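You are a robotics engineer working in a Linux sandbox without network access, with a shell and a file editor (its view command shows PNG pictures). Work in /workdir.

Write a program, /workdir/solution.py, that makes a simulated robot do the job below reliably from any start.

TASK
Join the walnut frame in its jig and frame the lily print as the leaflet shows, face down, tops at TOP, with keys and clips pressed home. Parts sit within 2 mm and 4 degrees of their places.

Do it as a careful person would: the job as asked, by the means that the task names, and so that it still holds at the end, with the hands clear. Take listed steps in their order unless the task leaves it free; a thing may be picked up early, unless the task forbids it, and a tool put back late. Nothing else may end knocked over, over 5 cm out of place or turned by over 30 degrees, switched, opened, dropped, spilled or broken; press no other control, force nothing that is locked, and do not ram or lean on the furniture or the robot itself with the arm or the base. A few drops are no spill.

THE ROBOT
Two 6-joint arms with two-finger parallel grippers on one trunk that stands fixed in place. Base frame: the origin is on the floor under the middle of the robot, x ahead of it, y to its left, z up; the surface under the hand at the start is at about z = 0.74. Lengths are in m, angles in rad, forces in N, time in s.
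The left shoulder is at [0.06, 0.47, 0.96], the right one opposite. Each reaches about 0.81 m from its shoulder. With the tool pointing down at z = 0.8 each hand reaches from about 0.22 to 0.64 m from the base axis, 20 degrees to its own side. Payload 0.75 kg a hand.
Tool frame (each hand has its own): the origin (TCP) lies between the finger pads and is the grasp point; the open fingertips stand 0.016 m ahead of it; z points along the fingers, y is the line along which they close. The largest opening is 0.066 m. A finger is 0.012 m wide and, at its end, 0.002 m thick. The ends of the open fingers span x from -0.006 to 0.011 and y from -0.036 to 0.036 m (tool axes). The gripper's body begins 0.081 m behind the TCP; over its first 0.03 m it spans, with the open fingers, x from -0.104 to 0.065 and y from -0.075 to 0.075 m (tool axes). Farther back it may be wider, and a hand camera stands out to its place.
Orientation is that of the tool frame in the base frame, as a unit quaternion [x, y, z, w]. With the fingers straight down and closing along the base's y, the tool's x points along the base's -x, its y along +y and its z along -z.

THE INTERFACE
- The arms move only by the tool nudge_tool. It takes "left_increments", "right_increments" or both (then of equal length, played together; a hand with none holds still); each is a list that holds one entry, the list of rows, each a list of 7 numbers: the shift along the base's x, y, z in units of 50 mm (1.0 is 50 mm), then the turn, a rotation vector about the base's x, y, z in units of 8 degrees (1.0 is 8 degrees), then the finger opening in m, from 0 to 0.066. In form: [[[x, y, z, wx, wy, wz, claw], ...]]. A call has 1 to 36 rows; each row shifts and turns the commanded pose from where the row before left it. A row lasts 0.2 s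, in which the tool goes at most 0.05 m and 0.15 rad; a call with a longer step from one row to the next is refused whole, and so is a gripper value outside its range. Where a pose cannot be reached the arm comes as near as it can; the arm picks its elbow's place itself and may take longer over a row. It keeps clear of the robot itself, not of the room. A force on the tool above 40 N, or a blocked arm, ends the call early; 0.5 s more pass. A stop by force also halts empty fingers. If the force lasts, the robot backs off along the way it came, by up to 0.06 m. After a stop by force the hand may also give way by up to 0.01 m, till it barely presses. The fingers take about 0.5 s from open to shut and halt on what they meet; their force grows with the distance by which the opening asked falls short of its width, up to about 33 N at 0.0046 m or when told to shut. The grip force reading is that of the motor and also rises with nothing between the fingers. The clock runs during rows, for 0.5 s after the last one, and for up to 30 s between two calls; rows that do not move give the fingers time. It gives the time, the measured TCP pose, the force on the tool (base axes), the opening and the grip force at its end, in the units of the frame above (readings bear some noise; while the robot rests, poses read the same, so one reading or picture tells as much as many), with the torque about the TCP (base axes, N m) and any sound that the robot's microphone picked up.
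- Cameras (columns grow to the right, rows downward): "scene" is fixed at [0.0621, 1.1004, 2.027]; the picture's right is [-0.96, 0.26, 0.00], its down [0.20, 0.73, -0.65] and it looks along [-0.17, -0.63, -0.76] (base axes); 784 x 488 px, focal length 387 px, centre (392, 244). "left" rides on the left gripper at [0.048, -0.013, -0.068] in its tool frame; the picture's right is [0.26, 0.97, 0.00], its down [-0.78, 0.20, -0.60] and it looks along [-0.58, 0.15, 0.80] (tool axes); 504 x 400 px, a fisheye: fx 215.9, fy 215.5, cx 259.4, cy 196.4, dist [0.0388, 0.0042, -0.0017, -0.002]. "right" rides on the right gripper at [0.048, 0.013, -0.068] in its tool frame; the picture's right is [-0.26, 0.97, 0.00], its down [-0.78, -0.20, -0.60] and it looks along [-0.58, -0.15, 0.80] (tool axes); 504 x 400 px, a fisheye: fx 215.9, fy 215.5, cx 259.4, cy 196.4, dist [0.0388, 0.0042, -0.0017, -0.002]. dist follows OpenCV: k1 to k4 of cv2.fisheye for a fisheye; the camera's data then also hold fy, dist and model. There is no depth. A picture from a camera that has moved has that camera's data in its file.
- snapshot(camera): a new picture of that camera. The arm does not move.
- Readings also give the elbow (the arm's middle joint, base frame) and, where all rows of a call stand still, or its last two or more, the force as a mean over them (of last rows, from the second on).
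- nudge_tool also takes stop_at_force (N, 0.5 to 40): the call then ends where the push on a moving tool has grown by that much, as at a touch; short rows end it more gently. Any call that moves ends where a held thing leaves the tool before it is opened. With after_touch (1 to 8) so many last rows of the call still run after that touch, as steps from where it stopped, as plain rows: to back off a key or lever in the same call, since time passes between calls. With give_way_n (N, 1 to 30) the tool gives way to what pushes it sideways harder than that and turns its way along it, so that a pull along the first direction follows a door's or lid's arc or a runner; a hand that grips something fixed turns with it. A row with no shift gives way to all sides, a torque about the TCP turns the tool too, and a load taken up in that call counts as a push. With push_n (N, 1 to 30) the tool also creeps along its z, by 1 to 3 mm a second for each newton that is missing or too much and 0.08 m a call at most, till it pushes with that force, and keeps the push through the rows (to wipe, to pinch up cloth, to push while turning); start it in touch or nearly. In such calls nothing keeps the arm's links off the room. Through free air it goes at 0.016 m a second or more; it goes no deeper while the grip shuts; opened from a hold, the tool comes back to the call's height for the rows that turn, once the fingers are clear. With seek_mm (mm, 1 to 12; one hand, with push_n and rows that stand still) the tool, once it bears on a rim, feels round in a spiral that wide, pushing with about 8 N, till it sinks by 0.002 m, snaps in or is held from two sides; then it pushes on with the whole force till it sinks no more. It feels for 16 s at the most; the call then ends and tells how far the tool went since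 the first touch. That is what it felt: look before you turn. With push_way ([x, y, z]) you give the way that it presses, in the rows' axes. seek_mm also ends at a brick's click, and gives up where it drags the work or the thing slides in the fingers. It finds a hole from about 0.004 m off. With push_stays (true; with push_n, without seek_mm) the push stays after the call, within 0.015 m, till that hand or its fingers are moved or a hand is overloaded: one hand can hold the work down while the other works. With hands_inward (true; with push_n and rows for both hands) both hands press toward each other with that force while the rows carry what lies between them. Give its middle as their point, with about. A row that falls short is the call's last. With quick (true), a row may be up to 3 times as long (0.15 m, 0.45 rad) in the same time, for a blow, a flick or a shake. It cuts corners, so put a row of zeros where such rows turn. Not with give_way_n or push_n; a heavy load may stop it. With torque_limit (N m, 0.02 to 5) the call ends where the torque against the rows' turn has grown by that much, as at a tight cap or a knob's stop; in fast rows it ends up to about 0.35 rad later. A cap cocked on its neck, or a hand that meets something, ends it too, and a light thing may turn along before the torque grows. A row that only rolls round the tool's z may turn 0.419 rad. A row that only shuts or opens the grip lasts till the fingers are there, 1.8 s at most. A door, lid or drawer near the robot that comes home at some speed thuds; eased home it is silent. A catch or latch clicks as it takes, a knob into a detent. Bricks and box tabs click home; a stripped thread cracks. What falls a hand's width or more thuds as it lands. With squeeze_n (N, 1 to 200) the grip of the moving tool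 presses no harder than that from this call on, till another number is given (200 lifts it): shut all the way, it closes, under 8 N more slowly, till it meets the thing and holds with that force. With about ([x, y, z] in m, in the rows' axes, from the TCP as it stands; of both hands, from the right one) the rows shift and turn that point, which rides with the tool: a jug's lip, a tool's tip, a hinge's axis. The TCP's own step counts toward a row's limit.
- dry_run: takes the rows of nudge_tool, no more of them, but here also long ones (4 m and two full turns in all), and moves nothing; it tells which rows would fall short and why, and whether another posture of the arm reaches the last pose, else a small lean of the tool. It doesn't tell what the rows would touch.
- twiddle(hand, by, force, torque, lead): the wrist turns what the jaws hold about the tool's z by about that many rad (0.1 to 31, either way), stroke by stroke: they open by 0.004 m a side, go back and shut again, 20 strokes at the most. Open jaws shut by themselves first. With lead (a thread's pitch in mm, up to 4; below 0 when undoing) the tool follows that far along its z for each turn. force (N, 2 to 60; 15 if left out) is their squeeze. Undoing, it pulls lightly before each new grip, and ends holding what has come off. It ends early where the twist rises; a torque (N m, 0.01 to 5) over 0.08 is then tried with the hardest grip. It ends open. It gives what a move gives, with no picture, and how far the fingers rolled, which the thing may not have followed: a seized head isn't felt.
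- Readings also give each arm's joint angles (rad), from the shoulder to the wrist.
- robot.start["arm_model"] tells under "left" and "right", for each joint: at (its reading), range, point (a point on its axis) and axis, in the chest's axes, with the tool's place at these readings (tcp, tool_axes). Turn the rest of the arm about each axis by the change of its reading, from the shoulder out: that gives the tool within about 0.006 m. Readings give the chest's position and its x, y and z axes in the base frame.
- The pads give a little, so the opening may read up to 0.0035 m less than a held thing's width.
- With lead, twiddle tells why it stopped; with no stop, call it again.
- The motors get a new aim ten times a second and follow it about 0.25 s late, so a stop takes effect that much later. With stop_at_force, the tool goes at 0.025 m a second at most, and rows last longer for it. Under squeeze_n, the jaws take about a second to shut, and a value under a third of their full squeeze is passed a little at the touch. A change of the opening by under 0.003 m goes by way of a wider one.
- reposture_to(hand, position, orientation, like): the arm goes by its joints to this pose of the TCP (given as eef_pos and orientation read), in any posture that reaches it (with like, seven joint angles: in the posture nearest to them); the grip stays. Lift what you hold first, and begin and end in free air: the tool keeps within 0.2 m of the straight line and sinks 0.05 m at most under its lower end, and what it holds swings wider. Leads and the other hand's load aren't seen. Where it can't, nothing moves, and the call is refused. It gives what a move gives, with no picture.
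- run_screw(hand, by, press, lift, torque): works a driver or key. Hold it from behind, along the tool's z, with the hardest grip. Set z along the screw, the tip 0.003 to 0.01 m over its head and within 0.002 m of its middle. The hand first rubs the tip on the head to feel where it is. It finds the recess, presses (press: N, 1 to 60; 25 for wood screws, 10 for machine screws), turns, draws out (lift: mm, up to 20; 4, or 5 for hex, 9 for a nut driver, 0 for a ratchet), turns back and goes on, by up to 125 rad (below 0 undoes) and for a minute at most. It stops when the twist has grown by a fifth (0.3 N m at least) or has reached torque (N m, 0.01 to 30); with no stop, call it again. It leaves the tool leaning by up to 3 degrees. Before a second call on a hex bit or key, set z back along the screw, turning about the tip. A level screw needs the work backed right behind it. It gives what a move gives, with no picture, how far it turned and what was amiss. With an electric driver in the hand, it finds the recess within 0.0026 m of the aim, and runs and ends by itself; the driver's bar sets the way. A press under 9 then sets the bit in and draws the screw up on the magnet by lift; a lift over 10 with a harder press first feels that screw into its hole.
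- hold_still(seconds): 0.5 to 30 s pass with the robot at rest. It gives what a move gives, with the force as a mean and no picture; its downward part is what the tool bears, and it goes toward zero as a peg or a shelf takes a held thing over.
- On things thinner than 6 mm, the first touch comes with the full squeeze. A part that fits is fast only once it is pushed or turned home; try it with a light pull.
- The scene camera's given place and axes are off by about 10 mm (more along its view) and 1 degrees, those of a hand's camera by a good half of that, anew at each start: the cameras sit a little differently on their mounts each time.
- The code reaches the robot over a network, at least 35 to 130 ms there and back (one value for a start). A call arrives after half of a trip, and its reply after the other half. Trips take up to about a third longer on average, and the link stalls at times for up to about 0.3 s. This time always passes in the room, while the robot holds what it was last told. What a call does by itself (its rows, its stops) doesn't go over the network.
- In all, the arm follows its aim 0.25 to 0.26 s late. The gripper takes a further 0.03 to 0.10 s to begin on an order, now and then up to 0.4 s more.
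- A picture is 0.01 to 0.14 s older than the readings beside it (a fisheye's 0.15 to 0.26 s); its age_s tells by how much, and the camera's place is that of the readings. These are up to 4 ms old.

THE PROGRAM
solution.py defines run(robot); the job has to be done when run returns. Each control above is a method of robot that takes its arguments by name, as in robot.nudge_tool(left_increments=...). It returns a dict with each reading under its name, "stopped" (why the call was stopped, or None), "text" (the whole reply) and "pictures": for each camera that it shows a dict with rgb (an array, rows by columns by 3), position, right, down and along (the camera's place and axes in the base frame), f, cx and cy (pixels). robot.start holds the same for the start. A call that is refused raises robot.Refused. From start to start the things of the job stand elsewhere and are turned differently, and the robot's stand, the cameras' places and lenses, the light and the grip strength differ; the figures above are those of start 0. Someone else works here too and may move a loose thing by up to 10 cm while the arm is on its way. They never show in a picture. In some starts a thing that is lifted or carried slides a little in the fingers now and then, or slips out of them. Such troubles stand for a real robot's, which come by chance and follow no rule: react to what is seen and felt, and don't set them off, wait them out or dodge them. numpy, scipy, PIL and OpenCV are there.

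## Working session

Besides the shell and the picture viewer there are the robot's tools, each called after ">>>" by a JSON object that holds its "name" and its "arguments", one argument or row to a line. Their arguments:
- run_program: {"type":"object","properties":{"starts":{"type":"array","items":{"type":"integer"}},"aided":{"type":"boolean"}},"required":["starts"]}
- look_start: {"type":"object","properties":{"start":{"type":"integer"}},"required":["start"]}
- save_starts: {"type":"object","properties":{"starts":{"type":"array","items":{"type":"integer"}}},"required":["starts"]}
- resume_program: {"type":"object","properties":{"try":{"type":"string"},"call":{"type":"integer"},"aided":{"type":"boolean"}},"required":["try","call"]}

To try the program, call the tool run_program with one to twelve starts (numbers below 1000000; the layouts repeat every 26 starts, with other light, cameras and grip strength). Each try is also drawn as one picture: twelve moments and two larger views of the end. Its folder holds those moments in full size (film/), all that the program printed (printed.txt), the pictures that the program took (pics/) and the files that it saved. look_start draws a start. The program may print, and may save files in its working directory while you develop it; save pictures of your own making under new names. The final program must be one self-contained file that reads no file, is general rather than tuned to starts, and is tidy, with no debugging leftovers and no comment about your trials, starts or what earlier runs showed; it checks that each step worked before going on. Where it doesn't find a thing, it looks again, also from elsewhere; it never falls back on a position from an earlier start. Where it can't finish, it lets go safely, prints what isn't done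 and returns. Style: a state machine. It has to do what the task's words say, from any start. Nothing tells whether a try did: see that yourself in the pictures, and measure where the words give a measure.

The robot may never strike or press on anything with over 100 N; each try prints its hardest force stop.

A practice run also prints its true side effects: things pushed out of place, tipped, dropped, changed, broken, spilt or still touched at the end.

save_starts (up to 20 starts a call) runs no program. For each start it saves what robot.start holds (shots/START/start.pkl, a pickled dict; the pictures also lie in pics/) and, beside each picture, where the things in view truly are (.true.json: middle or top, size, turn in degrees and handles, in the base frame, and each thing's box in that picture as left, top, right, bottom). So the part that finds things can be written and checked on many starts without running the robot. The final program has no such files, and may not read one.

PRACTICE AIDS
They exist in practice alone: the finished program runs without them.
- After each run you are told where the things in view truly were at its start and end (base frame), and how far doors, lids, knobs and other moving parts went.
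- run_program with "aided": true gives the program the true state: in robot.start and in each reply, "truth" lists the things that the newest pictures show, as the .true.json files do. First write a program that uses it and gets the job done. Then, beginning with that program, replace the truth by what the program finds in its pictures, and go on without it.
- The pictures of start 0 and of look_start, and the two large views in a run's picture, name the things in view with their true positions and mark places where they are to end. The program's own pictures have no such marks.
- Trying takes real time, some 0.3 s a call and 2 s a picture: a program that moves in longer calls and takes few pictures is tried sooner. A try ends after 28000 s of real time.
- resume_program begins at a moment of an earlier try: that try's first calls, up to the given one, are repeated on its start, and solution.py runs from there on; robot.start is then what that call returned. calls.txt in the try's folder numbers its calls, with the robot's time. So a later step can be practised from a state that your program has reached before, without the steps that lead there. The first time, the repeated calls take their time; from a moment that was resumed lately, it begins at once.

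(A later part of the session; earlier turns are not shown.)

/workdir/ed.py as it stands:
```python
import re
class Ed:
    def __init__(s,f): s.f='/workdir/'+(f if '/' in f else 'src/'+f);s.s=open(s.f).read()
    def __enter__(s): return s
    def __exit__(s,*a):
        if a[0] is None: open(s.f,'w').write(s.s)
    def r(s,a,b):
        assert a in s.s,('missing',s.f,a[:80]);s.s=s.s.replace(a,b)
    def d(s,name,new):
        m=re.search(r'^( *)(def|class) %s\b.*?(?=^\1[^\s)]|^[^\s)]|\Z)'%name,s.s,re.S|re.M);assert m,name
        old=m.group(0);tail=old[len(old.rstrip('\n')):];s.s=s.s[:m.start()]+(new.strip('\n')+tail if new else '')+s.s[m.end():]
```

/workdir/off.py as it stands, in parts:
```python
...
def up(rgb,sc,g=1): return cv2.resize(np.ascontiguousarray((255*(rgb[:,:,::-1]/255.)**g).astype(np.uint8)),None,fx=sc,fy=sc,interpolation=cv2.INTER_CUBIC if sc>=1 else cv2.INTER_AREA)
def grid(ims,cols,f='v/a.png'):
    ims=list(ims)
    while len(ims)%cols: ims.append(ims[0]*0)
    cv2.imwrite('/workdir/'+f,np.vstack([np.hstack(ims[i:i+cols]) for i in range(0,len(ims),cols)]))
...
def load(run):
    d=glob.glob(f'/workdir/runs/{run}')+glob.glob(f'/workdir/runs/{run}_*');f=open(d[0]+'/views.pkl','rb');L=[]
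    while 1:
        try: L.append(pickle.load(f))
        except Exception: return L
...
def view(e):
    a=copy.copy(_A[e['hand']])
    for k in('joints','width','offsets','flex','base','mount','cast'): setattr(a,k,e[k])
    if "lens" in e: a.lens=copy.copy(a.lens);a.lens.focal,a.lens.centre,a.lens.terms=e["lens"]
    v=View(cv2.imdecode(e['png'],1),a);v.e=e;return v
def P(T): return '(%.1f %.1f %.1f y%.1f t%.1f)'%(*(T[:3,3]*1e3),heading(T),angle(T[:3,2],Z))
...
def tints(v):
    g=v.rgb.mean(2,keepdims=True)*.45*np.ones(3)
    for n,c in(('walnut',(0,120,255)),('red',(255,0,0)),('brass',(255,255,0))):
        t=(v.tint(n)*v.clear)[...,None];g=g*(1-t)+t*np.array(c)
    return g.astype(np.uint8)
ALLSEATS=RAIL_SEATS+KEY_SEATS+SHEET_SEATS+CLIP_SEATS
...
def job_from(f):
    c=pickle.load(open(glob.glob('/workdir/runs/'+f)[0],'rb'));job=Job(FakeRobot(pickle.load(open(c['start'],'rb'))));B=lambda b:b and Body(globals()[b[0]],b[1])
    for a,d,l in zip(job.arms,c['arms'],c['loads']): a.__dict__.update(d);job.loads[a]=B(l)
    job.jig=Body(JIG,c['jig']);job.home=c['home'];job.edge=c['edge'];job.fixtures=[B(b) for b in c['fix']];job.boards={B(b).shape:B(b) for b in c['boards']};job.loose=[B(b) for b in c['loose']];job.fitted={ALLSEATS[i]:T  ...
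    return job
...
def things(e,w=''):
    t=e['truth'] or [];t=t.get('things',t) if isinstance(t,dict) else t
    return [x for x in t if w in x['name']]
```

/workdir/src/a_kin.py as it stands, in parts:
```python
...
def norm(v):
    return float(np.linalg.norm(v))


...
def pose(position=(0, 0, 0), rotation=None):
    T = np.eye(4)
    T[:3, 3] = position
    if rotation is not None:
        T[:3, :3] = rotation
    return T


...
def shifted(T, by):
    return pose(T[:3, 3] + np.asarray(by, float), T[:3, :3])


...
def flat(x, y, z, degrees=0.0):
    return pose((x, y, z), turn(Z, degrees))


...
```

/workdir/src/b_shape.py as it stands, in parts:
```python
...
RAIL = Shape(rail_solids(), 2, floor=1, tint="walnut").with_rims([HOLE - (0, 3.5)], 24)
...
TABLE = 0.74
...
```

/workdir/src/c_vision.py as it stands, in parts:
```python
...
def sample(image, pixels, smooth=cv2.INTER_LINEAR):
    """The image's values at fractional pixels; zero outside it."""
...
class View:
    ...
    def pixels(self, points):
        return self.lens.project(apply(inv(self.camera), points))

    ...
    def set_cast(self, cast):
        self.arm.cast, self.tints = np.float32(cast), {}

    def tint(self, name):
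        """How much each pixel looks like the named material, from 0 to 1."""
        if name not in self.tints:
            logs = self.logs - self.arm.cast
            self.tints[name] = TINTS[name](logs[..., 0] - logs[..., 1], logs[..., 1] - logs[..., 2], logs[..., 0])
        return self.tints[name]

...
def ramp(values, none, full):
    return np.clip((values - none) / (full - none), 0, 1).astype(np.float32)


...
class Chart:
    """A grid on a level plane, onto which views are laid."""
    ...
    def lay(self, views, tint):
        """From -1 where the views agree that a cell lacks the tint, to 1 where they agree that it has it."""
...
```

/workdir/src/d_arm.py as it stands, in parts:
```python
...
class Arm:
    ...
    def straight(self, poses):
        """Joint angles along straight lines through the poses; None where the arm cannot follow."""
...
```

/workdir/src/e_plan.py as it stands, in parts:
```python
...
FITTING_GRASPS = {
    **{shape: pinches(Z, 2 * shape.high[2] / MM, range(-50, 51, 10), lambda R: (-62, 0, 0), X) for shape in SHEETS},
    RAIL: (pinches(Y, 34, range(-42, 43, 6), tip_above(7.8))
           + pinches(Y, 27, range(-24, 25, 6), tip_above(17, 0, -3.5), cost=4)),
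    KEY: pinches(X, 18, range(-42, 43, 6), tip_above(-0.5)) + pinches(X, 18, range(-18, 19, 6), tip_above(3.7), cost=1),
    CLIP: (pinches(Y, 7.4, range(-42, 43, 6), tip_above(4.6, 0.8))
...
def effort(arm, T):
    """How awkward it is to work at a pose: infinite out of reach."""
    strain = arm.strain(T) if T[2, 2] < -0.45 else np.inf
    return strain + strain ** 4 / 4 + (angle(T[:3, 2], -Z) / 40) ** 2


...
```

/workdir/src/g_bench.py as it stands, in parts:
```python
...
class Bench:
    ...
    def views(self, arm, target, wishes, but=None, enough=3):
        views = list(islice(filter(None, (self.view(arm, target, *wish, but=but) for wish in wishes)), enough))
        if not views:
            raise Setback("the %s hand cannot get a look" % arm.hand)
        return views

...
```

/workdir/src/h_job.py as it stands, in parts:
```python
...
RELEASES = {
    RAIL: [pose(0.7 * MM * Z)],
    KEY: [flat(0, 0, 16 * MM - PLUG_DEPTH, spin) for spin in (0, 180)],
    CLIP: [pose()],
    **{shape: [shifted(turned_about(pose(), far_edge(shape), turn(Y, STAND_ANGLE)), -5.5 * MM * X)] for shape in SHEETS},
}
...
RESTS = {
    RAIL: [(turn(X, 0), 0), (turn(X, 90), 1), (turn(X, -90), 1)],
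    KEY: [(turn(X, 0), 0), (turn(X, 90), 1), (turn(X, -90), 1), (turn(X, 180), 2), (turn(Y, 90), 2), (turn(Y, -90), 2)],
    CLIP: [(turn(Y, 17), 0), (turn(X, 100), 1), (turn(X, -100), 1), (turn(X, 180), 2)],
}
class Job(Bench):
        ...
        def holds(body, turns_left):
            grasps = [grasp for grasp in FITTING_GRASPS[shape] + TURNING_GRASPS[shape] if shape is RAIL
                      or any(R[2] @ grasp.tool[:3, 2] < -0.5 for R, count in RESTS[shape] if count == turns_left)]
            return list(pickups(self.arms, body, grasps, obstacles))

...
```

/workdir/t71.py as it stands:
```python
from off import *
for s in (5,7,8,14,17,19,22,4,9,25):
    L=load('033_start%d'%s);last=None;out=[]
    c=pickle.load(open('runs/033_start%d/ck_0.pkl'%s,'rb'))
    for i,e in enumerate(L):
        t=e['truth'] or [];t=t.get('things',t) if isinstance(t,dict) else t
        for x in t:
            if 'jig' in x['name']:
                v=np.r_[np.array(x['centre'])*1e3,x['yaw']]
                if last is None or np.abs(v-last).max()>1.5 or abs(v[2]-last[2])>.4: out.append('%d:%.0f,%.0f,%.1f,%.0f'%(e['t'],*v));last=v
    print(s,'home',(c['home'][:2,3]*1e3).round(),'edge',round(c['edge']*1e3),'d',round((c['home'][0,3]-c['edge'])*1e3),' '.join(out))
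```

View /workdir/v/a.png

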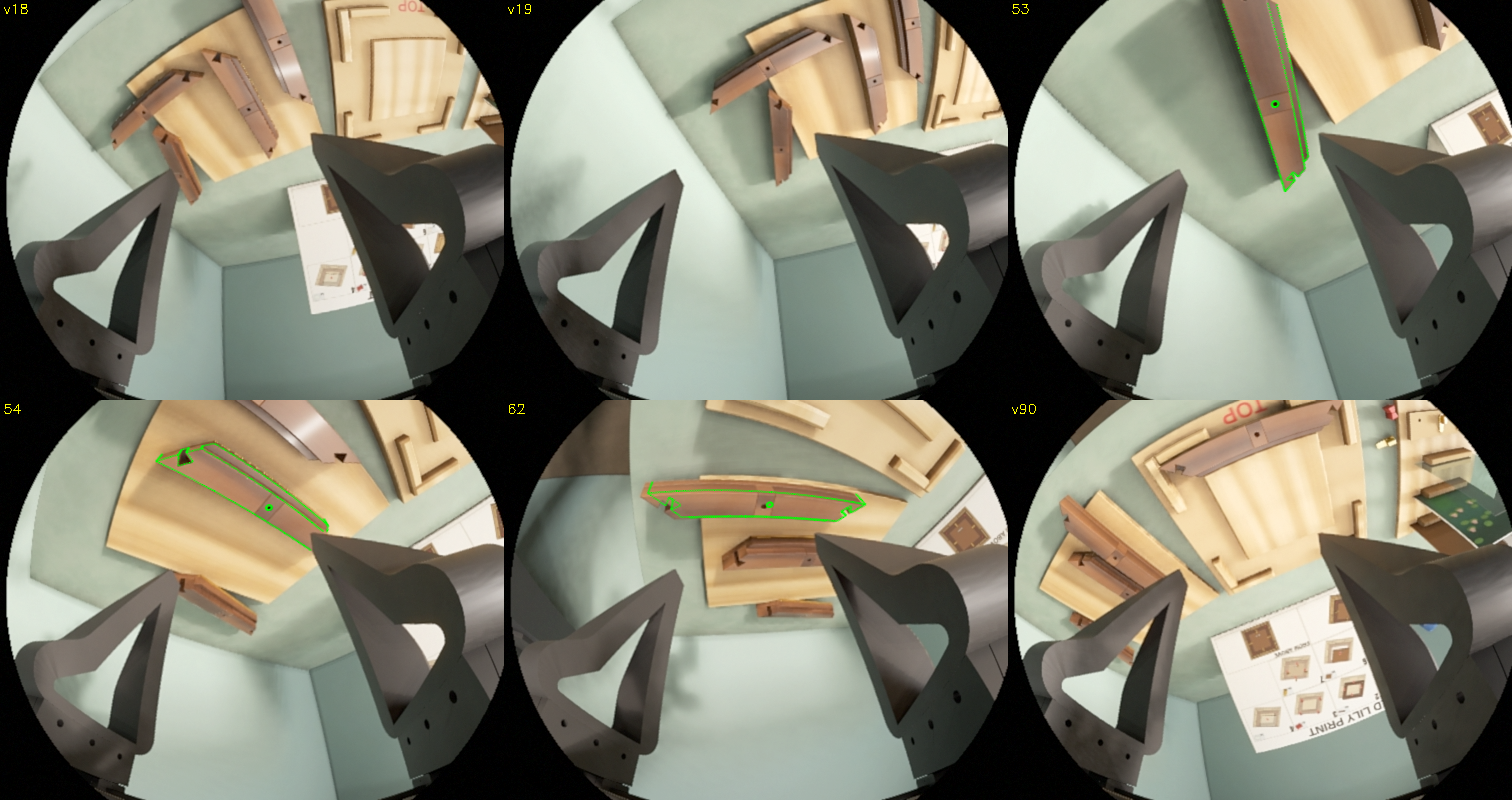

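```bash
cd /workdir; cat > t79.py <<'EOF'
from off import *
for f in sorted(glob.glob('runs/03[135]*/ck_0.pkl')):
    c=pickle.load(open(f,'rb'));print(f.split('/')[1],round((c['home'][0,3]-c['edge'])*1e3),end='; ')
ims=[]
for r in ('035_start27','033_start19','035_start42'):
    L=load(r);c=pickle.load(open('runs/%s/ck_0.pkl'%r,'rb'));V=[]
    for e in L[2:12]:
        if e['hand']=='left':
            for k in('offsets','flex','base','mount'): e[k]=c['arms'][0][k]
            V.append(view(e))
    ch=Chart(c['home'][:3,3],.36,.003);b=ch.lay(V,'bench')
    tot=0;w=.01
    for v in V:
        px=v.pixels(ch.points);s=sample(v.clear,px);tot=tot+sample(v.rgb.astype(np.float32),px)*s[...,None];w=w+s[...,None]
    ims+=[cv2.resize(np.uint8(np.dstack([b*127+128]*3)),(400,400)),cv2.resize(np.uint8(tot/w)[...,::-1],(400,400)),up(V[0].rgb,1)[:,52:452],up(V[-1].rgb,1)[:,52:452]]
grid(ims,4)
EOF
python3 t79.py
```

```text
031_start0 222; 031_start1 222; 031_start11 222; 031_start12 222; 031_start18 222; 031_start2 222; 031_start20 222; 031_start22 222; 031_start24 222; 031_start3 222; 031_start6 222; 031_start8 222; 033_start10 222; 033_start14 222; 033_start15 222; 033_start17 222; 033_start19 246; 033_start22 222; 033_start25 222; 033_start4 222; 033_start5 222; 033_start7 222; 033_start8 222; 033_start9 222; 035_start27 153; 035_start28 360; 035_start32 222; 035_start33 225; 035_start37 222; 035_start42 222; 035_start44 222; 035_start45 222; 035_start46 222; 035_start47 222; 035_start49 222; 035_start50 222; 
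```

View /workdir/v/a.png

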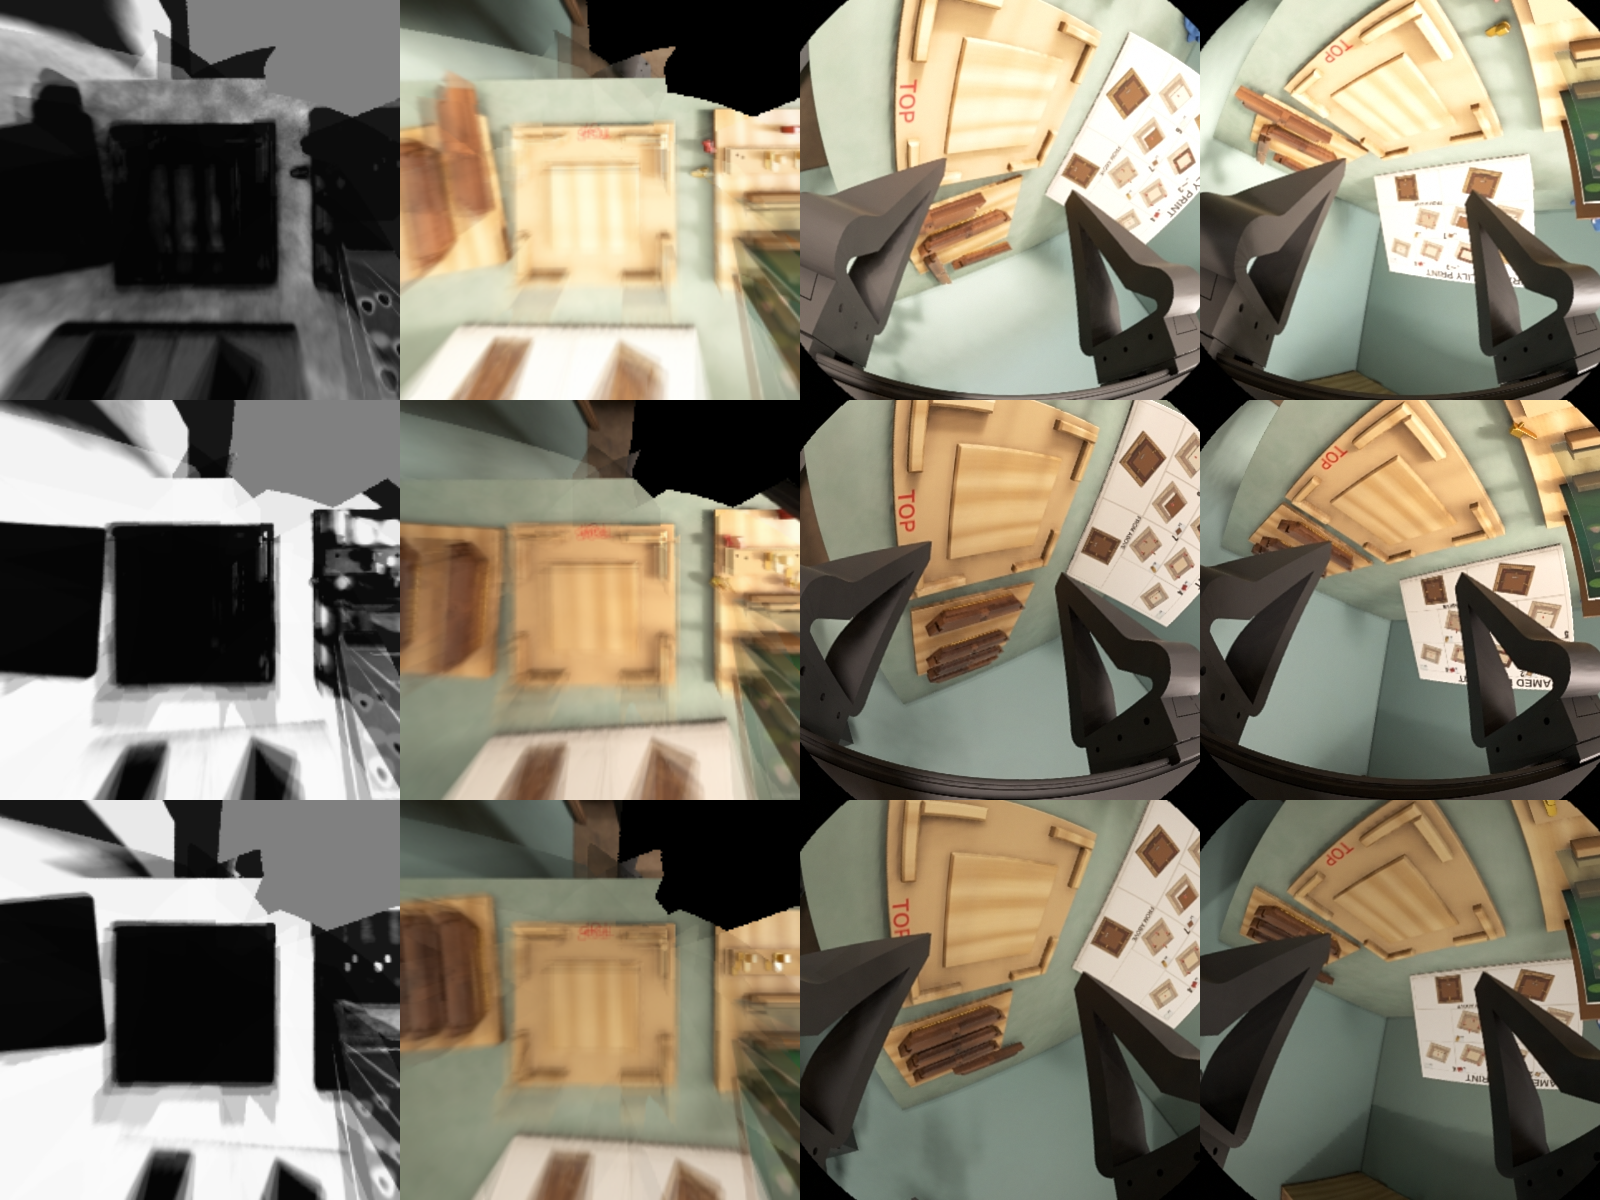

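```bash
cd /workdir; cat > p10.py <<'EOF'
from ed import *
with Ed('f_find.py') as e:
    e.d('bench_edge','''
def bench_edge(views, jig):
    """The x at which the bench ends: that of the sharpest straight line between the jig and the robot."""
    xs, ys = jig[0, 3] + np.arange(-0.32, -0.16, 0.002), jig[1, 3] + np.arange(-0.2, 0.15, 0.004)
    points, sharpness = np.stack(np.meshgrid(xs, ys, [TABLE], indexing="ij"), axis=-1)[:, :, 0], 0
    for view in views:
        logs, seen = (sample(image, view.pixels(points)) for image in (view.logs, view.clear))
        change = np.linalg.norm(logs[4:] - logs[:-4], axis=2) * (seen[4:] * seen[:-4] > 0.99)
        sharpness += ramp(change, 0.1, 0.4).sum(axis=1)
    return xs[sharpness.argmax() + 2]
''')
with Ed('c_vision.py') as e:
    e.r('''    "bench": lambda red, yellow, light: ramp(red, -0.08, -0.17) * ramp(light, -1.3, -0.9),
''','')
EOF
PYTHONPATH=. python3 p10.py; grep -n '"bench"' src/*.py; cat > t80.py <<'EOF'
from off import *
def head(run,n):
    f=open('runs/%s/views.pkl'%run,'rb');return [pickle.load(f) for _ in range(n)]
for f in sorted(glob.glob('runs/03[135]*/ck_0.pkl')):
    r=f.split('/')[1];c=pickle.load(open(f,'rb'));V=[]
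    for e in head(r,14)[2:]:
        if e['hand']=='left':
            for k in('offsets','flex','base','mount'): e[k]=c['arms'][0][k]
            V.append(view(e))
    print(r[1:3]+r[9:].rjust(4),round((c['home'][0,3]-bench_edge(V[-7:],c['home']))*1e3),[(np.exp(a['cast'])-4).round().astype(int).tolist() for a in c['arms']])
EOF
python3 t80.py
```

```text
31   0 216 [[187, 151, 102], [177, 139, 91]]
31   1 218 [[216, 167, 111], [203, 145, 91]]
31  11 218 [[149, 123, 81], [187, 157, 109]]
31  12 218 [[214, 180, 125], [203, 168, 117]]
31  18 218 [[214, 173, 115], [203, 166, 110]]
31   2 218 [[194, 155, 103], [178, 138, 88]]
31  20 220 [[193, 156, 104], [201, 163, 111]]
31  22 218 [[172, 131, 87], [192, 159, 112]]
31  24 218 [[208, 172, 117], [192, 151, 96]]
31   3 220 [[187, 152, 104], [182, 152, 106]]
31   6 216 [[187, 145, 94], [211, 163, 104]]
31   8 218 [[201, 167, 116], [196, 159, 107]]
33  10 216 [[199, 160, 111], [220, 191, 137]]
33  14 216 [[194, 156, 106], [230, 186, 127]]
33  15 218 [[204, 164, 113], [211, 174, 124]]
33  17 216 [[217, 178, 122], [190, 149, 100]]
33  19 218 [[199, 154, 103], [192, 145, 95]]
33  22 218 [[172, 131, 87], [192, 159, 112]]
33  25 218 [[202, 166, 113], [209, 173, 121]]
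33   4 218 [[198, 173, 122], [214, 174, 120]]
33   5 216 [[223, 177, 120], [206, 171, 119]]
33   7 218 [[204, 172, 116], [226, 191, 129]]
33   8 220 [[201, 167, 116], [196, 159, 107]]
33   9 216 [[189, 177, 135], [185, 160, 117]]
35  27 218 [[254, 229, 180], [254, 235, 176]]
35  28 218 [[175, 135, 88], [166, 132, 89]]
35  32 218 [[243, 206, 145], [207, 177, 121]]
35  33 218 [[190, 154, 110], [175, 147, 106]]
35  37 220 [[181, 148, 101], [198, 162, 111]]
35  42 218 [[195, 152, 101], [219, 174, 117]]
35  44 218 [[187, 145, 94], [190, 164, 117]]
35  45 218 [[242, 196, 134], [176, 141, 93]]
35  46 218 [[204, 159, 99], [189, 148, 95]]
35  47 216 [[172, 141, 97], [211, 168, 112]]
35  49 218 [[186, 159, 108], [213, 165, 105]]
35  50 216 [[208, 170, 115], [237, 193, 133]]
```

```bash
cd /workdir; awk '$1>850' runs/035_start32/log.txt | cut -c1-150 | head -75
```

```text
 852 c455 v112   f115 <lambda> KEY 0.78 98 [-1.2 -0.1 0.2|0.1 0.1 -0.6]
 858 c458 v112   grip 17.0
 872 c463 v113   f116 track_load KEY 0.88 0 [0.4 0.3 0.6|-0.3 0.3 0.0]
 872 c463 v113   f117 track_jig FRAME 0.7 104 [-1.0 -1.7 -0.0|-0.0 -0.0 0.6]
 872 c463 v113   f118 track_socket None 0.84 64 [-0.1 0.0 0.0|0.0 -0.0 0.0]
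 885 c472 v113   feel True 5 [0.1 0.3 2.6|0.1 -0.1 0.1]
 902 c482 v114   f119 track_jig FRAME 0.72 236 [0.3 1.4 0.1|-0.0 -0.0 -0.8]
 913 c490 v114 TEXT None heard: snap
 913 c490 v114   touch 1.53
 916 c492 v114 CHECKPOINT 7 492
 935 c499 v117   f120 small KEY 0.8 336 [0.6 -1.2 -0.1|-28.6 110.9 -110.9]
 935 c499 v117     (371.3 177.4 745.6 y-150.9 t89.9) 0.94
 935 c499 v117   f121 track_board BOARD 0.68 272 [0.9 -0.5 -0.2|0.0 0.1 0.1]
 935 c499 v117 PLAN KEY (371.3 177.4 745.6 y-150.9 t89.9) left cost 14.47 w 16/32 lean 18>18 seat (429.5 -8.9 769.3 y103.0 t90.0) 2.9s
 944 c502 v118   f122 <lambda> KEY 0.76 112 [-0.1 -0.0 -0.3|-0.1 0.0 -0.2]
 950 c505 v118   grip 14.8
 962 c510 v119   f123 track_load KEY 0.9 0 [-0.4 1.1 -0.5|-1.7 -0.4 0.0]
 985 c520 v122   f124 small KEY 0.79 321 [1.8 0.6 -0.7|73.2 -61.4 -62.3]
 985 c520 v122     (430.5 -7.4 769.0 y-80.0 t89.3) 0.81
 985 c520 v122 PLAN KEY (430.5 -7.4 769.0 y-80.0 t89.3) right cost 14.15 w 18/34 lean 17>18 seat (463.3 -45.1 769.3 y-92.0 t90.0) 7.4s
 999 c523 v123   f125 <lambda> KEY 0.78 112 [-0.2 -0.7 0.2|0.1 0.1 1.2]
1006 c527 v123   grip 16.9
1010 c530 v124   f126 track_load KEY 0.92 0 [-0.1 -0.1 0.2|0.1 3.9 -0.1]
1031 c539 v127   f127 small KEY 0.79 344 [1.0 0.7 0.0|67.7 -70.2 -71.5]
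1031 c539 v127     (464.9 -44.5 768.6 y-92.3 t89.2) 0.79
1031 c539 v127 PLAN KEY (464.9 -44.5 768.6 y-92.3 t89.2) right cost 14.29 w 18/34 lean 17>18 seat (429.5 -8.9 769.3 y13.0 t90.0) 7.3s
1045 c542 v128   f128 <lambda> KEY 0.55 112 [-0.8 -0.2 -0.1|0.2 -0.1 -1.4]
1045 c542 v128   f129 <lambda> KEY 0.55 112 [-0.8 -0.2 -0.1|0.2 -0.1 -1.4]
1052 c547 v128   grip 16.7
1065 c552 v129   f130 track_load KEY 0.93 0 [-0.1 0.4 0.6|-2.4 -0.6 -0.0]
1084 c561 v132   f131 small KEY 0.76 326 [1.3 2.7 -1.1|89.2 7.4 8.5]
1084 c561 v132     (431.0 -6.3 768.9 y10.1 t89.4) 0.78
1084 c561 v132 PLAN KEY (431.0 -6.3 768.9 y10.1 t89.4) right cost 14.59 w 18/34 lean 17>18 seat (463.3 -45.1 769.3 y-77.0 t90.0) 5.2s
1097 c564 v133   f132 <lambda> KEY 0.75 112 [-1.1 -0.8 0.2|-0.2 0.0 0.5]
1102 c567 v133   grip 16.9
1115 c572 v134   f133 track_load KEY 0.93 0 [-0.3 -0.2 0.3|-0.6 2.7 -0.0]
1136 c581 v137   f134 small KEY 0.79 326 [1.9 1.6 0.3|75.8 -56.7 -57.9]
1136 c581 v137     (464.3 -44.7 769.0 y-74.0 t89.3) 0.82
1136 c581 v137 PLAN KEY (464.3 -44.7 769.0 y-74.0 t89.3) right cost 14.23 w 18/34 lean 17>18 seat (429.5 -8.9 769.3 y13.0 t90.0) 5.2s
1148 c584 v138   f135 <lambda> KEY 0.69 112 [-0.6 -0.7 0.2|-0.1 0.1 1.2]
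1154 c587 v138   grip 16.9
1166 c592 v139   f136 track_load KEY 0.92 0 [-0.1 0.6 0.4|-2.8 -0.6 -0.1]
1186 c601 v142   f137 small KEY 0.74 326 [0.9 0.7 -0.4|89.2 9.0 9.7]
1186 c601 v142     (429.5 -7.8 768.8 y11.9 t89.6) 0.77
1186 c601 v142 PLAN KEY (429.5 -7.8 768.8 y11.9 t89.6) right cost 14.3 w 16/26 lean 18>18 seat (463.3 -45.1 769.3 y13.0 t90.0) 5.2s
1199 c604 v143   f138 <lambda> KEY 0.74 115 [-0.6 -0.7 -0.1|0.2 0.4 2.8]
1205 c608 v143   grip 14.8
1210 c611 v144   f139 track_load KEY 0.92 0 [-0.3 -0.1 0.5|0.1 -0.4 -0.0]
1230 c620 v147   f140 small KEY 0.77 326 [1.6 1.0 -1.1|-11.1 121.4 -121.0]
1230 c620 v147     (463.5 -44.4 768.8 y-168.9 t90.2) 0.78
1230 c620 v147 PLAN KEY (463.5 -44.4 768.8 y-168.9 t90.2) right cost 14.26 w 16/32 lean 19>18 seat (463.3 -45.1 769.3 y-167.0 t90.0) 5.9s
1244 c623 v148   f141 <lambda> KEY 0.59 116 [-1.1 -0.4 -0.7|0.1 0.4 -2.1]
1249 c626 v148   grip 15.0
1253 c629 v149   f142 track_load KEY 0.93 0 [0.2 0.3 0.5|0.4 -1.6 0.1]
1274 c638 v152   f143 small KEY 0.77 326 [2.8 1.3 -0.6|-13.1 120.1 -119.9]
1274 c638 v152     (465.1 -43.3 768.9 y-166.8 t90.0) 0.79
1274 c638 v152 PLAN KEY (465.1 -43.3 768.9 y-166.8 t90.0) right cost 14.26 w 16/32 lean 19>18 seat (463.3 -45.1 769.3 y-167.0 t90.0) 5.7s
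1287 c641 v153   f144 <lambda> KEY 0.7 105 [-0.8 -1.0 -0.2|0.1 0.3 2.2]
1292 c644 v153   grip 14.8
1296 c647 v154   f145 track_load KEY 0.91 0 [0.3 -0.0 0.4|-0.1 0.6 -0.0]
1319 c657 v157   f146 small KEY 0.77 326 [0.1 1.7 -1.2|89.9 9.1 10.2]
1319 c657 v157     (463.9 -44.6 768.7 y12.3 t90.2) 0.77
1319 c657 v157 PLAN KEY (463.9 -44.6 768.7 y12.3 t90.2) right cost 14.26 w 16/32 lean 19>18 seat (463.3 -45.1 769.3 y13.0 t90.0) 6.2s
1332 c660 v158   f147 <lambda> KEY 0.75 115 [-0.3 -0.1 -0.4|0.1 0.3 2.3]
1338 c663 v158   grip 14.8
1342 c666 v159   f148 track_load KEY 0.93 0 [-0.6 -0.2 0.6|-0.1 0.3 -0.0]
1363 c675 v162   f149 small KEY 0.76 326 [1.2 0.1 0.1|89.4 8.0 9.0]
1363 c675 v162     (462.4 -45.7 768.7 y10.9 t89.7) 0.78
1363 c675 v162 PLAN KEY (462.4 -45.7 768.7 y10.9 t89.7) right cost 14.26 w 16/32 lean 19>18 seat (463.3 -45.1 769.3 y13.0 t90.0) 5.8s
1376 c678 v163   f150 <lambda> KEY 0.61 115 [-1.4 -0.2 -0.5|0.1 0.1 -2.5]
1381 c681 v163   grip 15.0
1385 c684 v164   f151 track_load KEY 0.93 0 [1.0 0.3 1.0|-0.1 0.5 -0.0]
1406 c693 v167   f152 small KEY 0.78 326 [0.5 0.8 0.5|89.7 9.4 10.2]
1406 c693 v167     (463.8 -46.5 769.1 y12.5 t90.1) 0.78
1406 c693 v167 PLAN KEY (463.8 -46.5 769.1 y12.5 t90.1) right cost 14.25 w 16/32 lean 19>18 seat (463.3 -45.1 769.3 y13.0 t90.0) 5.8s
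```

```bash
cd /workdir; sed -i 's/for s in (5,7,8,14,17,19,22,4,9,25)/RUN=sys.argv[1]\nfor s in map(int,sys.argv[2:])/; s/load(.033_start%d.%s)/load(RUN+"_start%d"%s)/; s#.runs/033_start%d/ck_0.pkl.%s#"runs/%s_start%d/ck_0.pkl"%(RUN,s)#' t71.py; python3 t71.py 035 42 49 33 45 28 32 50 47 37 44; grep -h "PLAN KEY" runs/035_*/log.txt | awk '$(NF-2)=="seat"{print $(NF-1), $13}' | sort | awk '{a[$1]=a[$1]" "$2} END{for(k in a) print k, a[k]}'; cat > t81.py <<'EOF'
from off import *
job=job_from('035_start32/ck_7.pkl');print(P(job.jig.pose))
for y in (-.02,-.045,-.07,-.116):
  for x in (.42,.435,.445,.455,.465):
    o=[]
    for yaw in (0,-3):
      J=flat(x,y,TABLE,yaw)
      for i in (1,2,5,6,13):
        s=ALLSEATS[i];arms=[job.right] if s.shape is RAIL else job.arms
        o.append(min((1.5*effort(a,J@s.pose@r@g.tool)+g.cost,a.hand[0]) for a in arms for r in RELEASES[s.shape] for g in FITTING_GRASPS[s.shape] if a.straight([shifted(J@s.pose@r@g.tool,.05*Z),J@s.pose@r@g.tool]) or g is FITTING_GRASPS[s.shape][0]))
    print(y,x,' '.join('%5.1f%s'%t for t in o))
EOF
python3 t81.py
```

```text
42 home [541. -76.] edge 319 d 222 16:550,-66,755.0,-90 196:447,-69,755.0,-93 345:445,-70,755.0,-93 386:446,-67,755.0,-93 1551:550,-67,755.0,-94
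49 home [549. -68.] edge 327 d 222 4:550,-66,755.0,-90 171:459,-68,755.0,-92 301:457,-70,755.0,-92 1520:554,-74,755.0,-93
33 home [549. -64.] edge 324 d 225 4:550,-66,755.0,-90 172:448,-66,755.0,-92 198:450,-66,755.0,-92 461:450,-64,755.0,-92 1862:552,-67,755.0,-93
45 home [ 548. -117.] edge 326 d 222 4:550,-116,755.0,-90 171:449,-117,755.0,-91 238:449,-119,755.0,-91 279:447,-119,755.0,-91 1556:550,-120,755.0,-91
28 home [556. -62.] edge 196 d 360 4:550,-66,755.0,-90 194:447,-69,755.0,-92 238:450,-69,755.0,-92 295:450,-71,755.0,-92 1535:551,-72,755.0,-92
32 home [557.  -8.] edge 335 d 222 4:550,-16,755.0,-90 201:454,-19,755.0,-92 2271:553,-20,755.0,-92
50 home [549. -18.] edge 327 d 222 4:550,-16,755.0,-90 175:447,-19,755.0,-93 442:449,-16,755.0,-93 1836:549,-18,755.0,-94
47 home [499. -16.] edge 277 d 222 4:500,-16,755.0,-90 170:418,-41,755.0,-89 1378:503,-40,755.0,-89
37 home [502. -66.] edge 280 d 222 4:500,-66,755.0,-90 189:418,-68,755.0,-92 339:416,-68,755.0,-92 378:417,-66,755.0,-92 1672:502,-68,755.0,-93
44 home [501. -66.] edge 279 d 222 5:500,-66,755.0,-90 204:413,-65,755.0,-92 1615:509,-69,755.0,-92
4  0.34 0.39 0.55 0.67 0.69 0.72 0.8 1.38 1.59 2.01 2.91
5  10.58 11.76 2.08 2.59 3.15 3.53 3.57 3.67 3.99 4.14 4.73 6.64 7.03 7.44
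6  0.65 0.66 0.7 0.96 1.14 1.2 1.41 1.69 1.69 4.97
7  0.28 0.34 0.35 0.36 0.59 0.67 0.67 0.7 0.78 0.79 0.95
(464.5 -10.1 740.1 y-2.0 t0.0)
-0.02 0.42   5.4r   1.9r   3.2r   0.9r   1.6r   8.7r   1.6r   2.8r   0.7r   1.7r
-0.02 0.435   7.2r   2.6r   3.7r   1.4r   2.0r   infr   2.1r   3.5r   1.1r   2.0r
-0.02 0.445   9.0r   3.2r   3.9r   2.2r   2.3r   infr   2.6r   3.6r   1.6r   2.4r
-0.02 0.455   infr   4.2r   4.9r   3.7r   2.7r   infr   3.2r   4.3r   2.6r   2.8r
-0.02 0.465   infr   5.6r   6.8r   7.7r   3.2r   infr   4.1r   5.6r   5.1r   3.3r
-0.045 0.42   2.3r   1.3r   2.2r   0.4r   1.0r   2.9r   1.2r   2.2r   0.3r   1.0r
-0.045 0.435   2.8r   1.8r   2.5r   0.7r   1.3r   3.7r   1.5r   2.5r   0.6r   1.3r
-0.045 0.445   3.3r   2.2r   2.9r   1.0r   1.5r   4.4r   1.9r   2.9r   0.8r   1.5r
-0.045 0.455   3.8r   2.8r   3.6r   1.4r   1.7r   5.5r   2.3r   3.6r   1.1r   1.8r
-0.045 0.465   4.6r   3.6r   3.7r   2.1r   2.0r   6.7r   2.8r   3.6r   1.7r   2.1r
-0.07 0.42   1.3r   0.9r   1.6r   0.2r   0.6r   1.5r   0.8r   1.6r   0.1r   0.6r
-0.07 0.435   1.5r   1.3r   1.9r   0.4r   0.9r   1.8r   1.1r   1.9r   0.3r   0.8r
-0.07 0.445   1.8r   1.6r   2.3r   0.5r   1.0r   2.1r   1.3r   2.3r   0.4r   1.0r
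-0.07 0.455   2.0r   2.0r   2.3r   0.8r   1.2r   2.4r   1.6r   2.3r   0.6r   1.2r
-0.07 0.465   2.3r   2.4r   2.6r   1.1r   1.4r   2.8r   2.0r   2.6r   0.9r   1.4r
-0.116 0.42   0.4r   0.4r   0.9r   0.0r   0.2r   0.5r   0.4r   0.9r   0.0r   0.2r
-0.116 0.435   0.6r   0.7r   1.1r   0.1r   0.4r   0.7r   0.6r   1.1r   0.0r   0.4r
-0.116 0.445   0.7r   0.8r   1.3r   0.1r   0.5r   0.8r   0.7r   1.3r   0.1r   0.5r
-0.116 0.455   0.8r   1.1r   1.4r   0.2r   0.6r   0.9r   0.9r   1.4r   0.2r   0.5r
-0.116 0.465   0.9r   1.4r   1.6r   0.4r   0.7r   1.0r   1.2r   1.6r   0.3r   0.7r
```

```bash
cd /workdir; cat > p11.py <<'EOF'
from ed import *
with Ed('h_job.py') as e:
    e.r('''            return 10 * turns_left + min((move.cost for move in holds(body, turns_left - 1)), default=np.inf)
''','''            easiest = min((move.cost for move in holds(body, turns_left - 1)), default=np.inf)
            return easiest + (10 * turns_left if turns_left < turns else 100)
''')
    e.r('''        turns = max(RESTS[shape], key=lambda rest: rest[0][2] @ part.pose[2, :3])[1]
''','''        turns = max(RESTS[shape], key=lambda rest: rest[0][2] @ part.pose[2, :3])[1]
''')
EOF
PYTHONPATH=. python3 p11.py; cat > t82.py <<'EOF'
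from off import *
L=load('035_start27');ims=[]
for i in (1,19,22,25):
    v=view(L[i]);v.arm.cast=L[26 if L[i]['hand']=='left' else 28]['cast'];c=v.arm.cast.copy()
    ims+=[up(v.rgb,.75),up(np.uint8(np.dstack([v.tint('wood')*255]*3)),.75)]
    c[0]=c[1]+.16;v.set_cast(c);ims+=[up(np.uint8(np.dstack([v.tint('wood')*255]*3)),.75),up(tints(v),.75)]
grid(ims,4)
EOF
python3 t82.py
```

```text
(no output)
```

View /workdir/v/a.png

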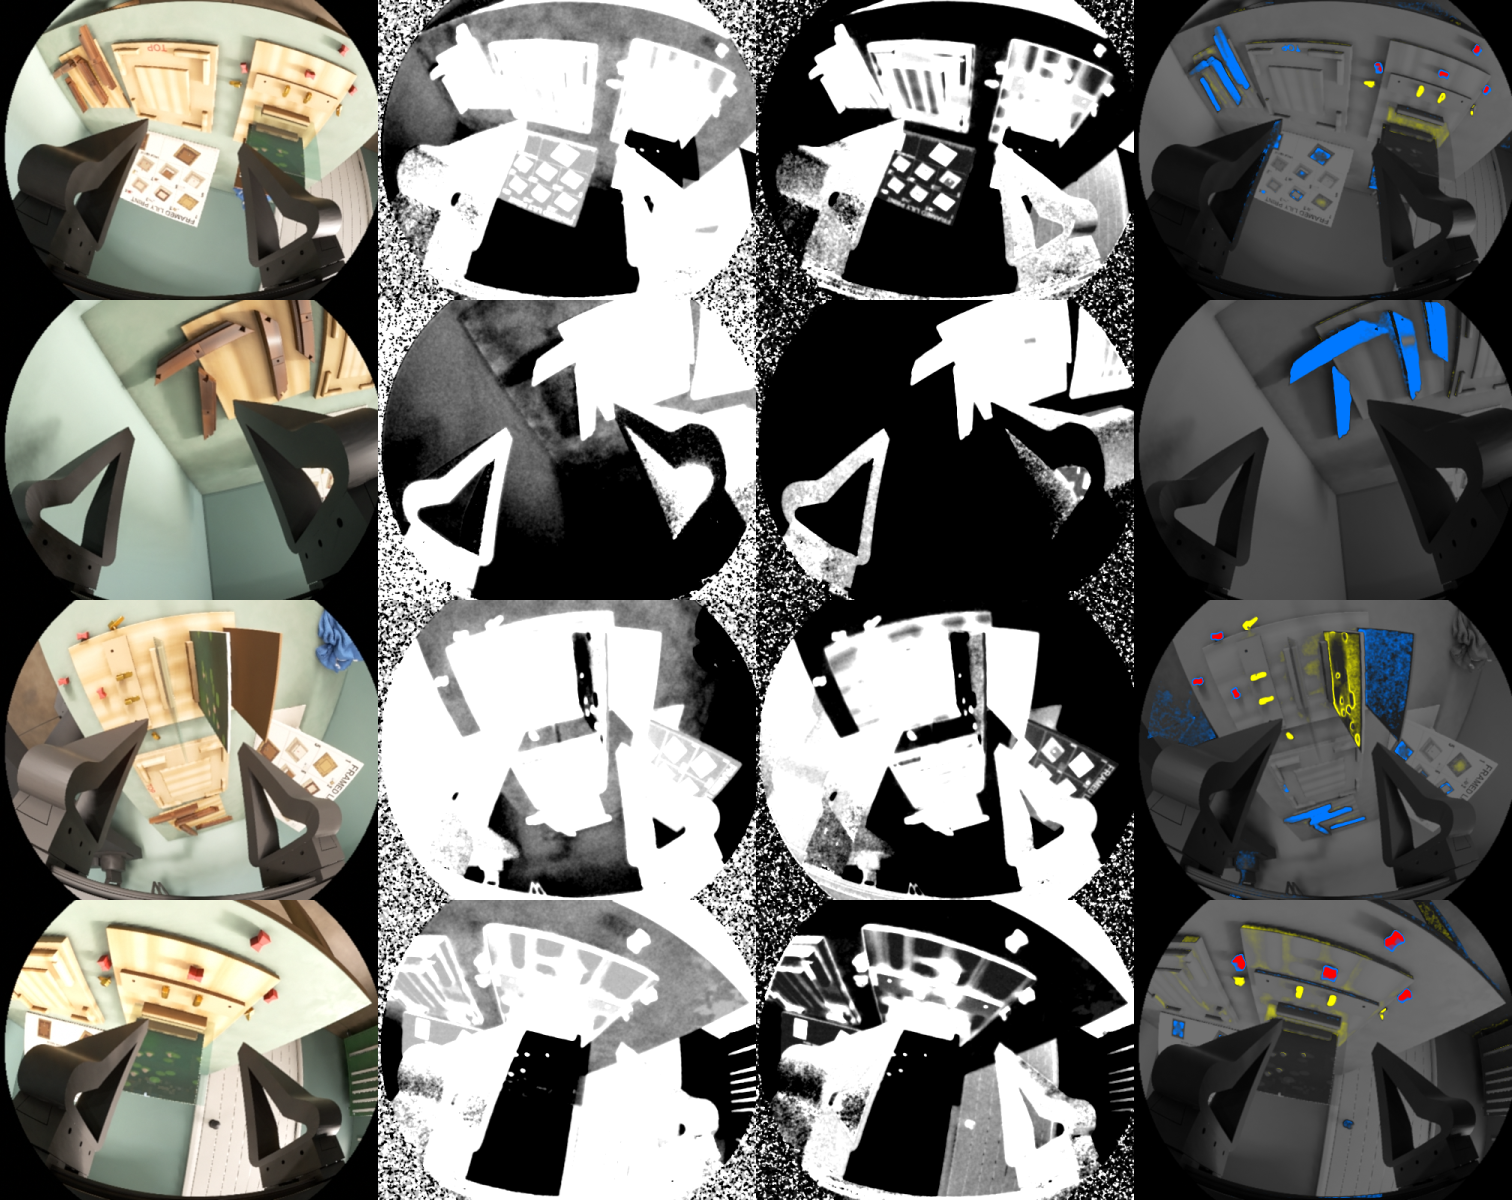

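```bash
cd /workdir; cat > t83.py <<'EOF'
from off import *
W=sys.argv[1]
for r in sys.argv[2:]:
    L=load(r);last=None;out=[]
    for i,e in enumerate(L):
        for x in things(e,W):
            v=np.r_[np.array(x['centre'])*1e3,x['yaw']]
            if last is None or np.abs(v-last).max()>1.5: out.append('v%d/%d:%.0f,%.0f,%.0f,%.0f'%(i,e['t'],*v));last=v
    print(r,' '.join(out))
EOF
python3 t83.py "sheet board" 035_start45 035_start33 035_start28 033_start19; awk '$1>930 && $1<1240' runs/035_start45/log.txt | cut -c1-150
```

```text
035_start45 v0/4:545,199,756,-90 v117/1025:493,205,756,-97
035_start33 v1/11:545,249,756,-90 v129/1123:506,246,756,-89 v177/1519:508,245,756,-89 v180/1552:509,242,756,-89
035_start28 v1/11:552,256,756,-92 v117/1015:516,258,756,-91
033_start19 v1/10:545,199,756,-90 v111/937:504,196,756,-89
 936 c520 v114   f118 watch_sheet PRINT 0.7 267 [-0.2 -1.9 -0.7|0.1 -0.1 -0.4]
 938 c522 v115   f119 watch_sheet PRINT 0.75 267 [0.8 -1.4 -0.1|0.2 0.2 0.4]
 974 c537 v115   touch 1.3
 982 c542 v115   touch 0.24
 985 c544 v115 CHECKPOINT 10 544
 992 c547 v116   f120 track_board BOARD 0.65 320 [0.0 -0.8 -0.7|0.0 -0.1 0.0]
1004 c551 v116   grip 0.2
1026 c560 v117   f121 track_board BOARD 0.66 350 [-7.4 6.2 -0.6|0.0 -0.0 -7.2]
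1026 c560 v117 PLAN BACK (620.4 188.6 829.9 y80.6 t90.0) left cost 5.27 w 4/36 lean 20>40 seat 10 0.1s
1033 c563 v118   f122 track_board BOARD 0.69 282 [-1.1 -0.5 0.4|0.0 -0.0 -0.1]
1046 c572 v118   settle 7 [-0.3 -0.   0.6]
1048 c573 v118   grip 3.5
1056 c578 v120   f123 track_jig FRAME 0.59 627 [-0.8 0.0 0.0|0.0 -0.0 0.1]
1061 c581 v121   f124 watch_sheet BACK 0.68 267 [-0.9 -1.3 -0.5|0.5 -0.1 0.0]
1064 c583 v122   f125 watch_sheet BACK 0.73 267 [-0.2 0.1 -0.4|-0.0 0.2 0.1]
1099 c598 v122   touch 0.9
1107 c603 v122   touch 0.25
1110 c605 v122 CHECKPOINT 11 605
1128 c612 v125   f126 small CLIP 0.69 439 [-2.8 14.3 -1.8|-2.2 -1.0 -6.3]
1128 c612 v125     (427.8 287.7 758.3 y-6.3 t2.4) 0.78
1128 c612 v125   f127 track_board BOARD 0.59 614 [2.0 -0.1 -0.3|0.1 -0.1 -0.1]
1128 c612 v125 PLAN CLIP (427.8 287.7 758.3 y-6.3 t2.4) left cost 3.89 w 13/23 lean 22>24 seat 12 0.5s
1134 c615 v126   f128 <lambda> CLIP 0.47 114 [-1.5 -1.1 -0.0|0.3 -0.1 3.2]
1134 c615 v126   f129 <lambda> CLIP 0.47 114 [-1.5 -1.1 -0.0|0.3 -0.1 3.2]
1141 c619 v126   grip 12.8
1148 c623 v127   f130 track_load CLIP 0.8 0 [0.7 -0.0 0.2|-0.0 -1.2 -0.1]
1148 c623 v127   f131 track_jig FRAME 0.63 386 [-0.2 1.0 0.3|-0.0 -0.0 -0.2]
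1148 c623 v127   f132 track_socket None 0.57 24 [-0.3 1.0 -0.0|0.0 0.0 -0.0]
1158 c630 v127   feel True 2 [-0.2 -0.2 2.1|0.1 0.2 -0.0]
1159 c631 v127 TEXT None heard: snap
1176 c640 v130   f133 track_jig FRAME 0.66 812 [0.6 0.0 -0.0|0.0 0.0 0.1]
1176 c640 v130   f134 small CLIP 0.61 428 [1.2 7.1 -2.4|-0.3 0.8 -92.7]
1176 c640 v130     (447.8 -26.8 779.9 y-92.7 t0.8) 0.84
1179 c641 v130 CHECKPOINT 12 641
1192 c647 v133   f135 small CLIP 0.62 416 [8.0 10.0 -6.7|3.1 -1.5 170.6]
1192 c647 v133     (468.5 217.3 757.2 y170.7 t2.3) 0.87
1192 c647 v133   f136 track_board BOARD 0.6 735 [-0.9 0.2 -0.4|0.2 -0.0 0.1]
1192 c647 v133 PLAN CLIP (468.5 217.3 757.2 y170.7 t2.3) left cost 4.48 w 13/17 lean 31>30 seat 11 0.4s
1199 c650 v134   f137 <lambda> CLIP 0.55 149 [-1.4 0.5 -0.4|0.4 0.1 -0.7]
1199 c650 v134   f138 <lambda> CLIP 0.55 149 [-1.4 0.5 -0.4|0.4 0.1 -0.6]
1207 c654 v134 SETBACK the fingers have met something on their way to a part ['grip', 'fetch', 'pick']
1219 c662 v137   f139 small CLIP 0.63 290 [-17.0 16.7 0.0|-1.0 -0.5 -7.3]
1219 c662 v137     (414.6 188.8 756.9 y-7.3 t1.1) 0.82
1219 c662 v137   f140 track_board BOARD 0.6 692 [-0.3 0.9 -0.5|0.2 0.1 -0.0]
1219 c662 v137 PLAN CLIP (414.6 188.8 756.9 y-7.3 t1.1) left cost 4.55 w 13/29 lean 31>30 seat 11 0.7s
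1226 c665 v138   f141 <lambda> CLIP 0.7 149 [-1.4 -0.6 -0.0|0.2 -0.0 0.2]
1231 c668 v138   grip 13.1
1238 c672 v139   f142 track_load CLIP 0.87 0 [-0.0 0.5 -0.5|1.9 -0.0 0.1]
1238 c672 v139   f143 track_jig FRAME 0.63 317 [-1.6 0.7 -0.2|-0.0 0.0 0.0]
1238 c672 v139   f144 track_socket None 0.71 24 [0.4 0.0 -0.0|0.0 -0.0 0.0]
```

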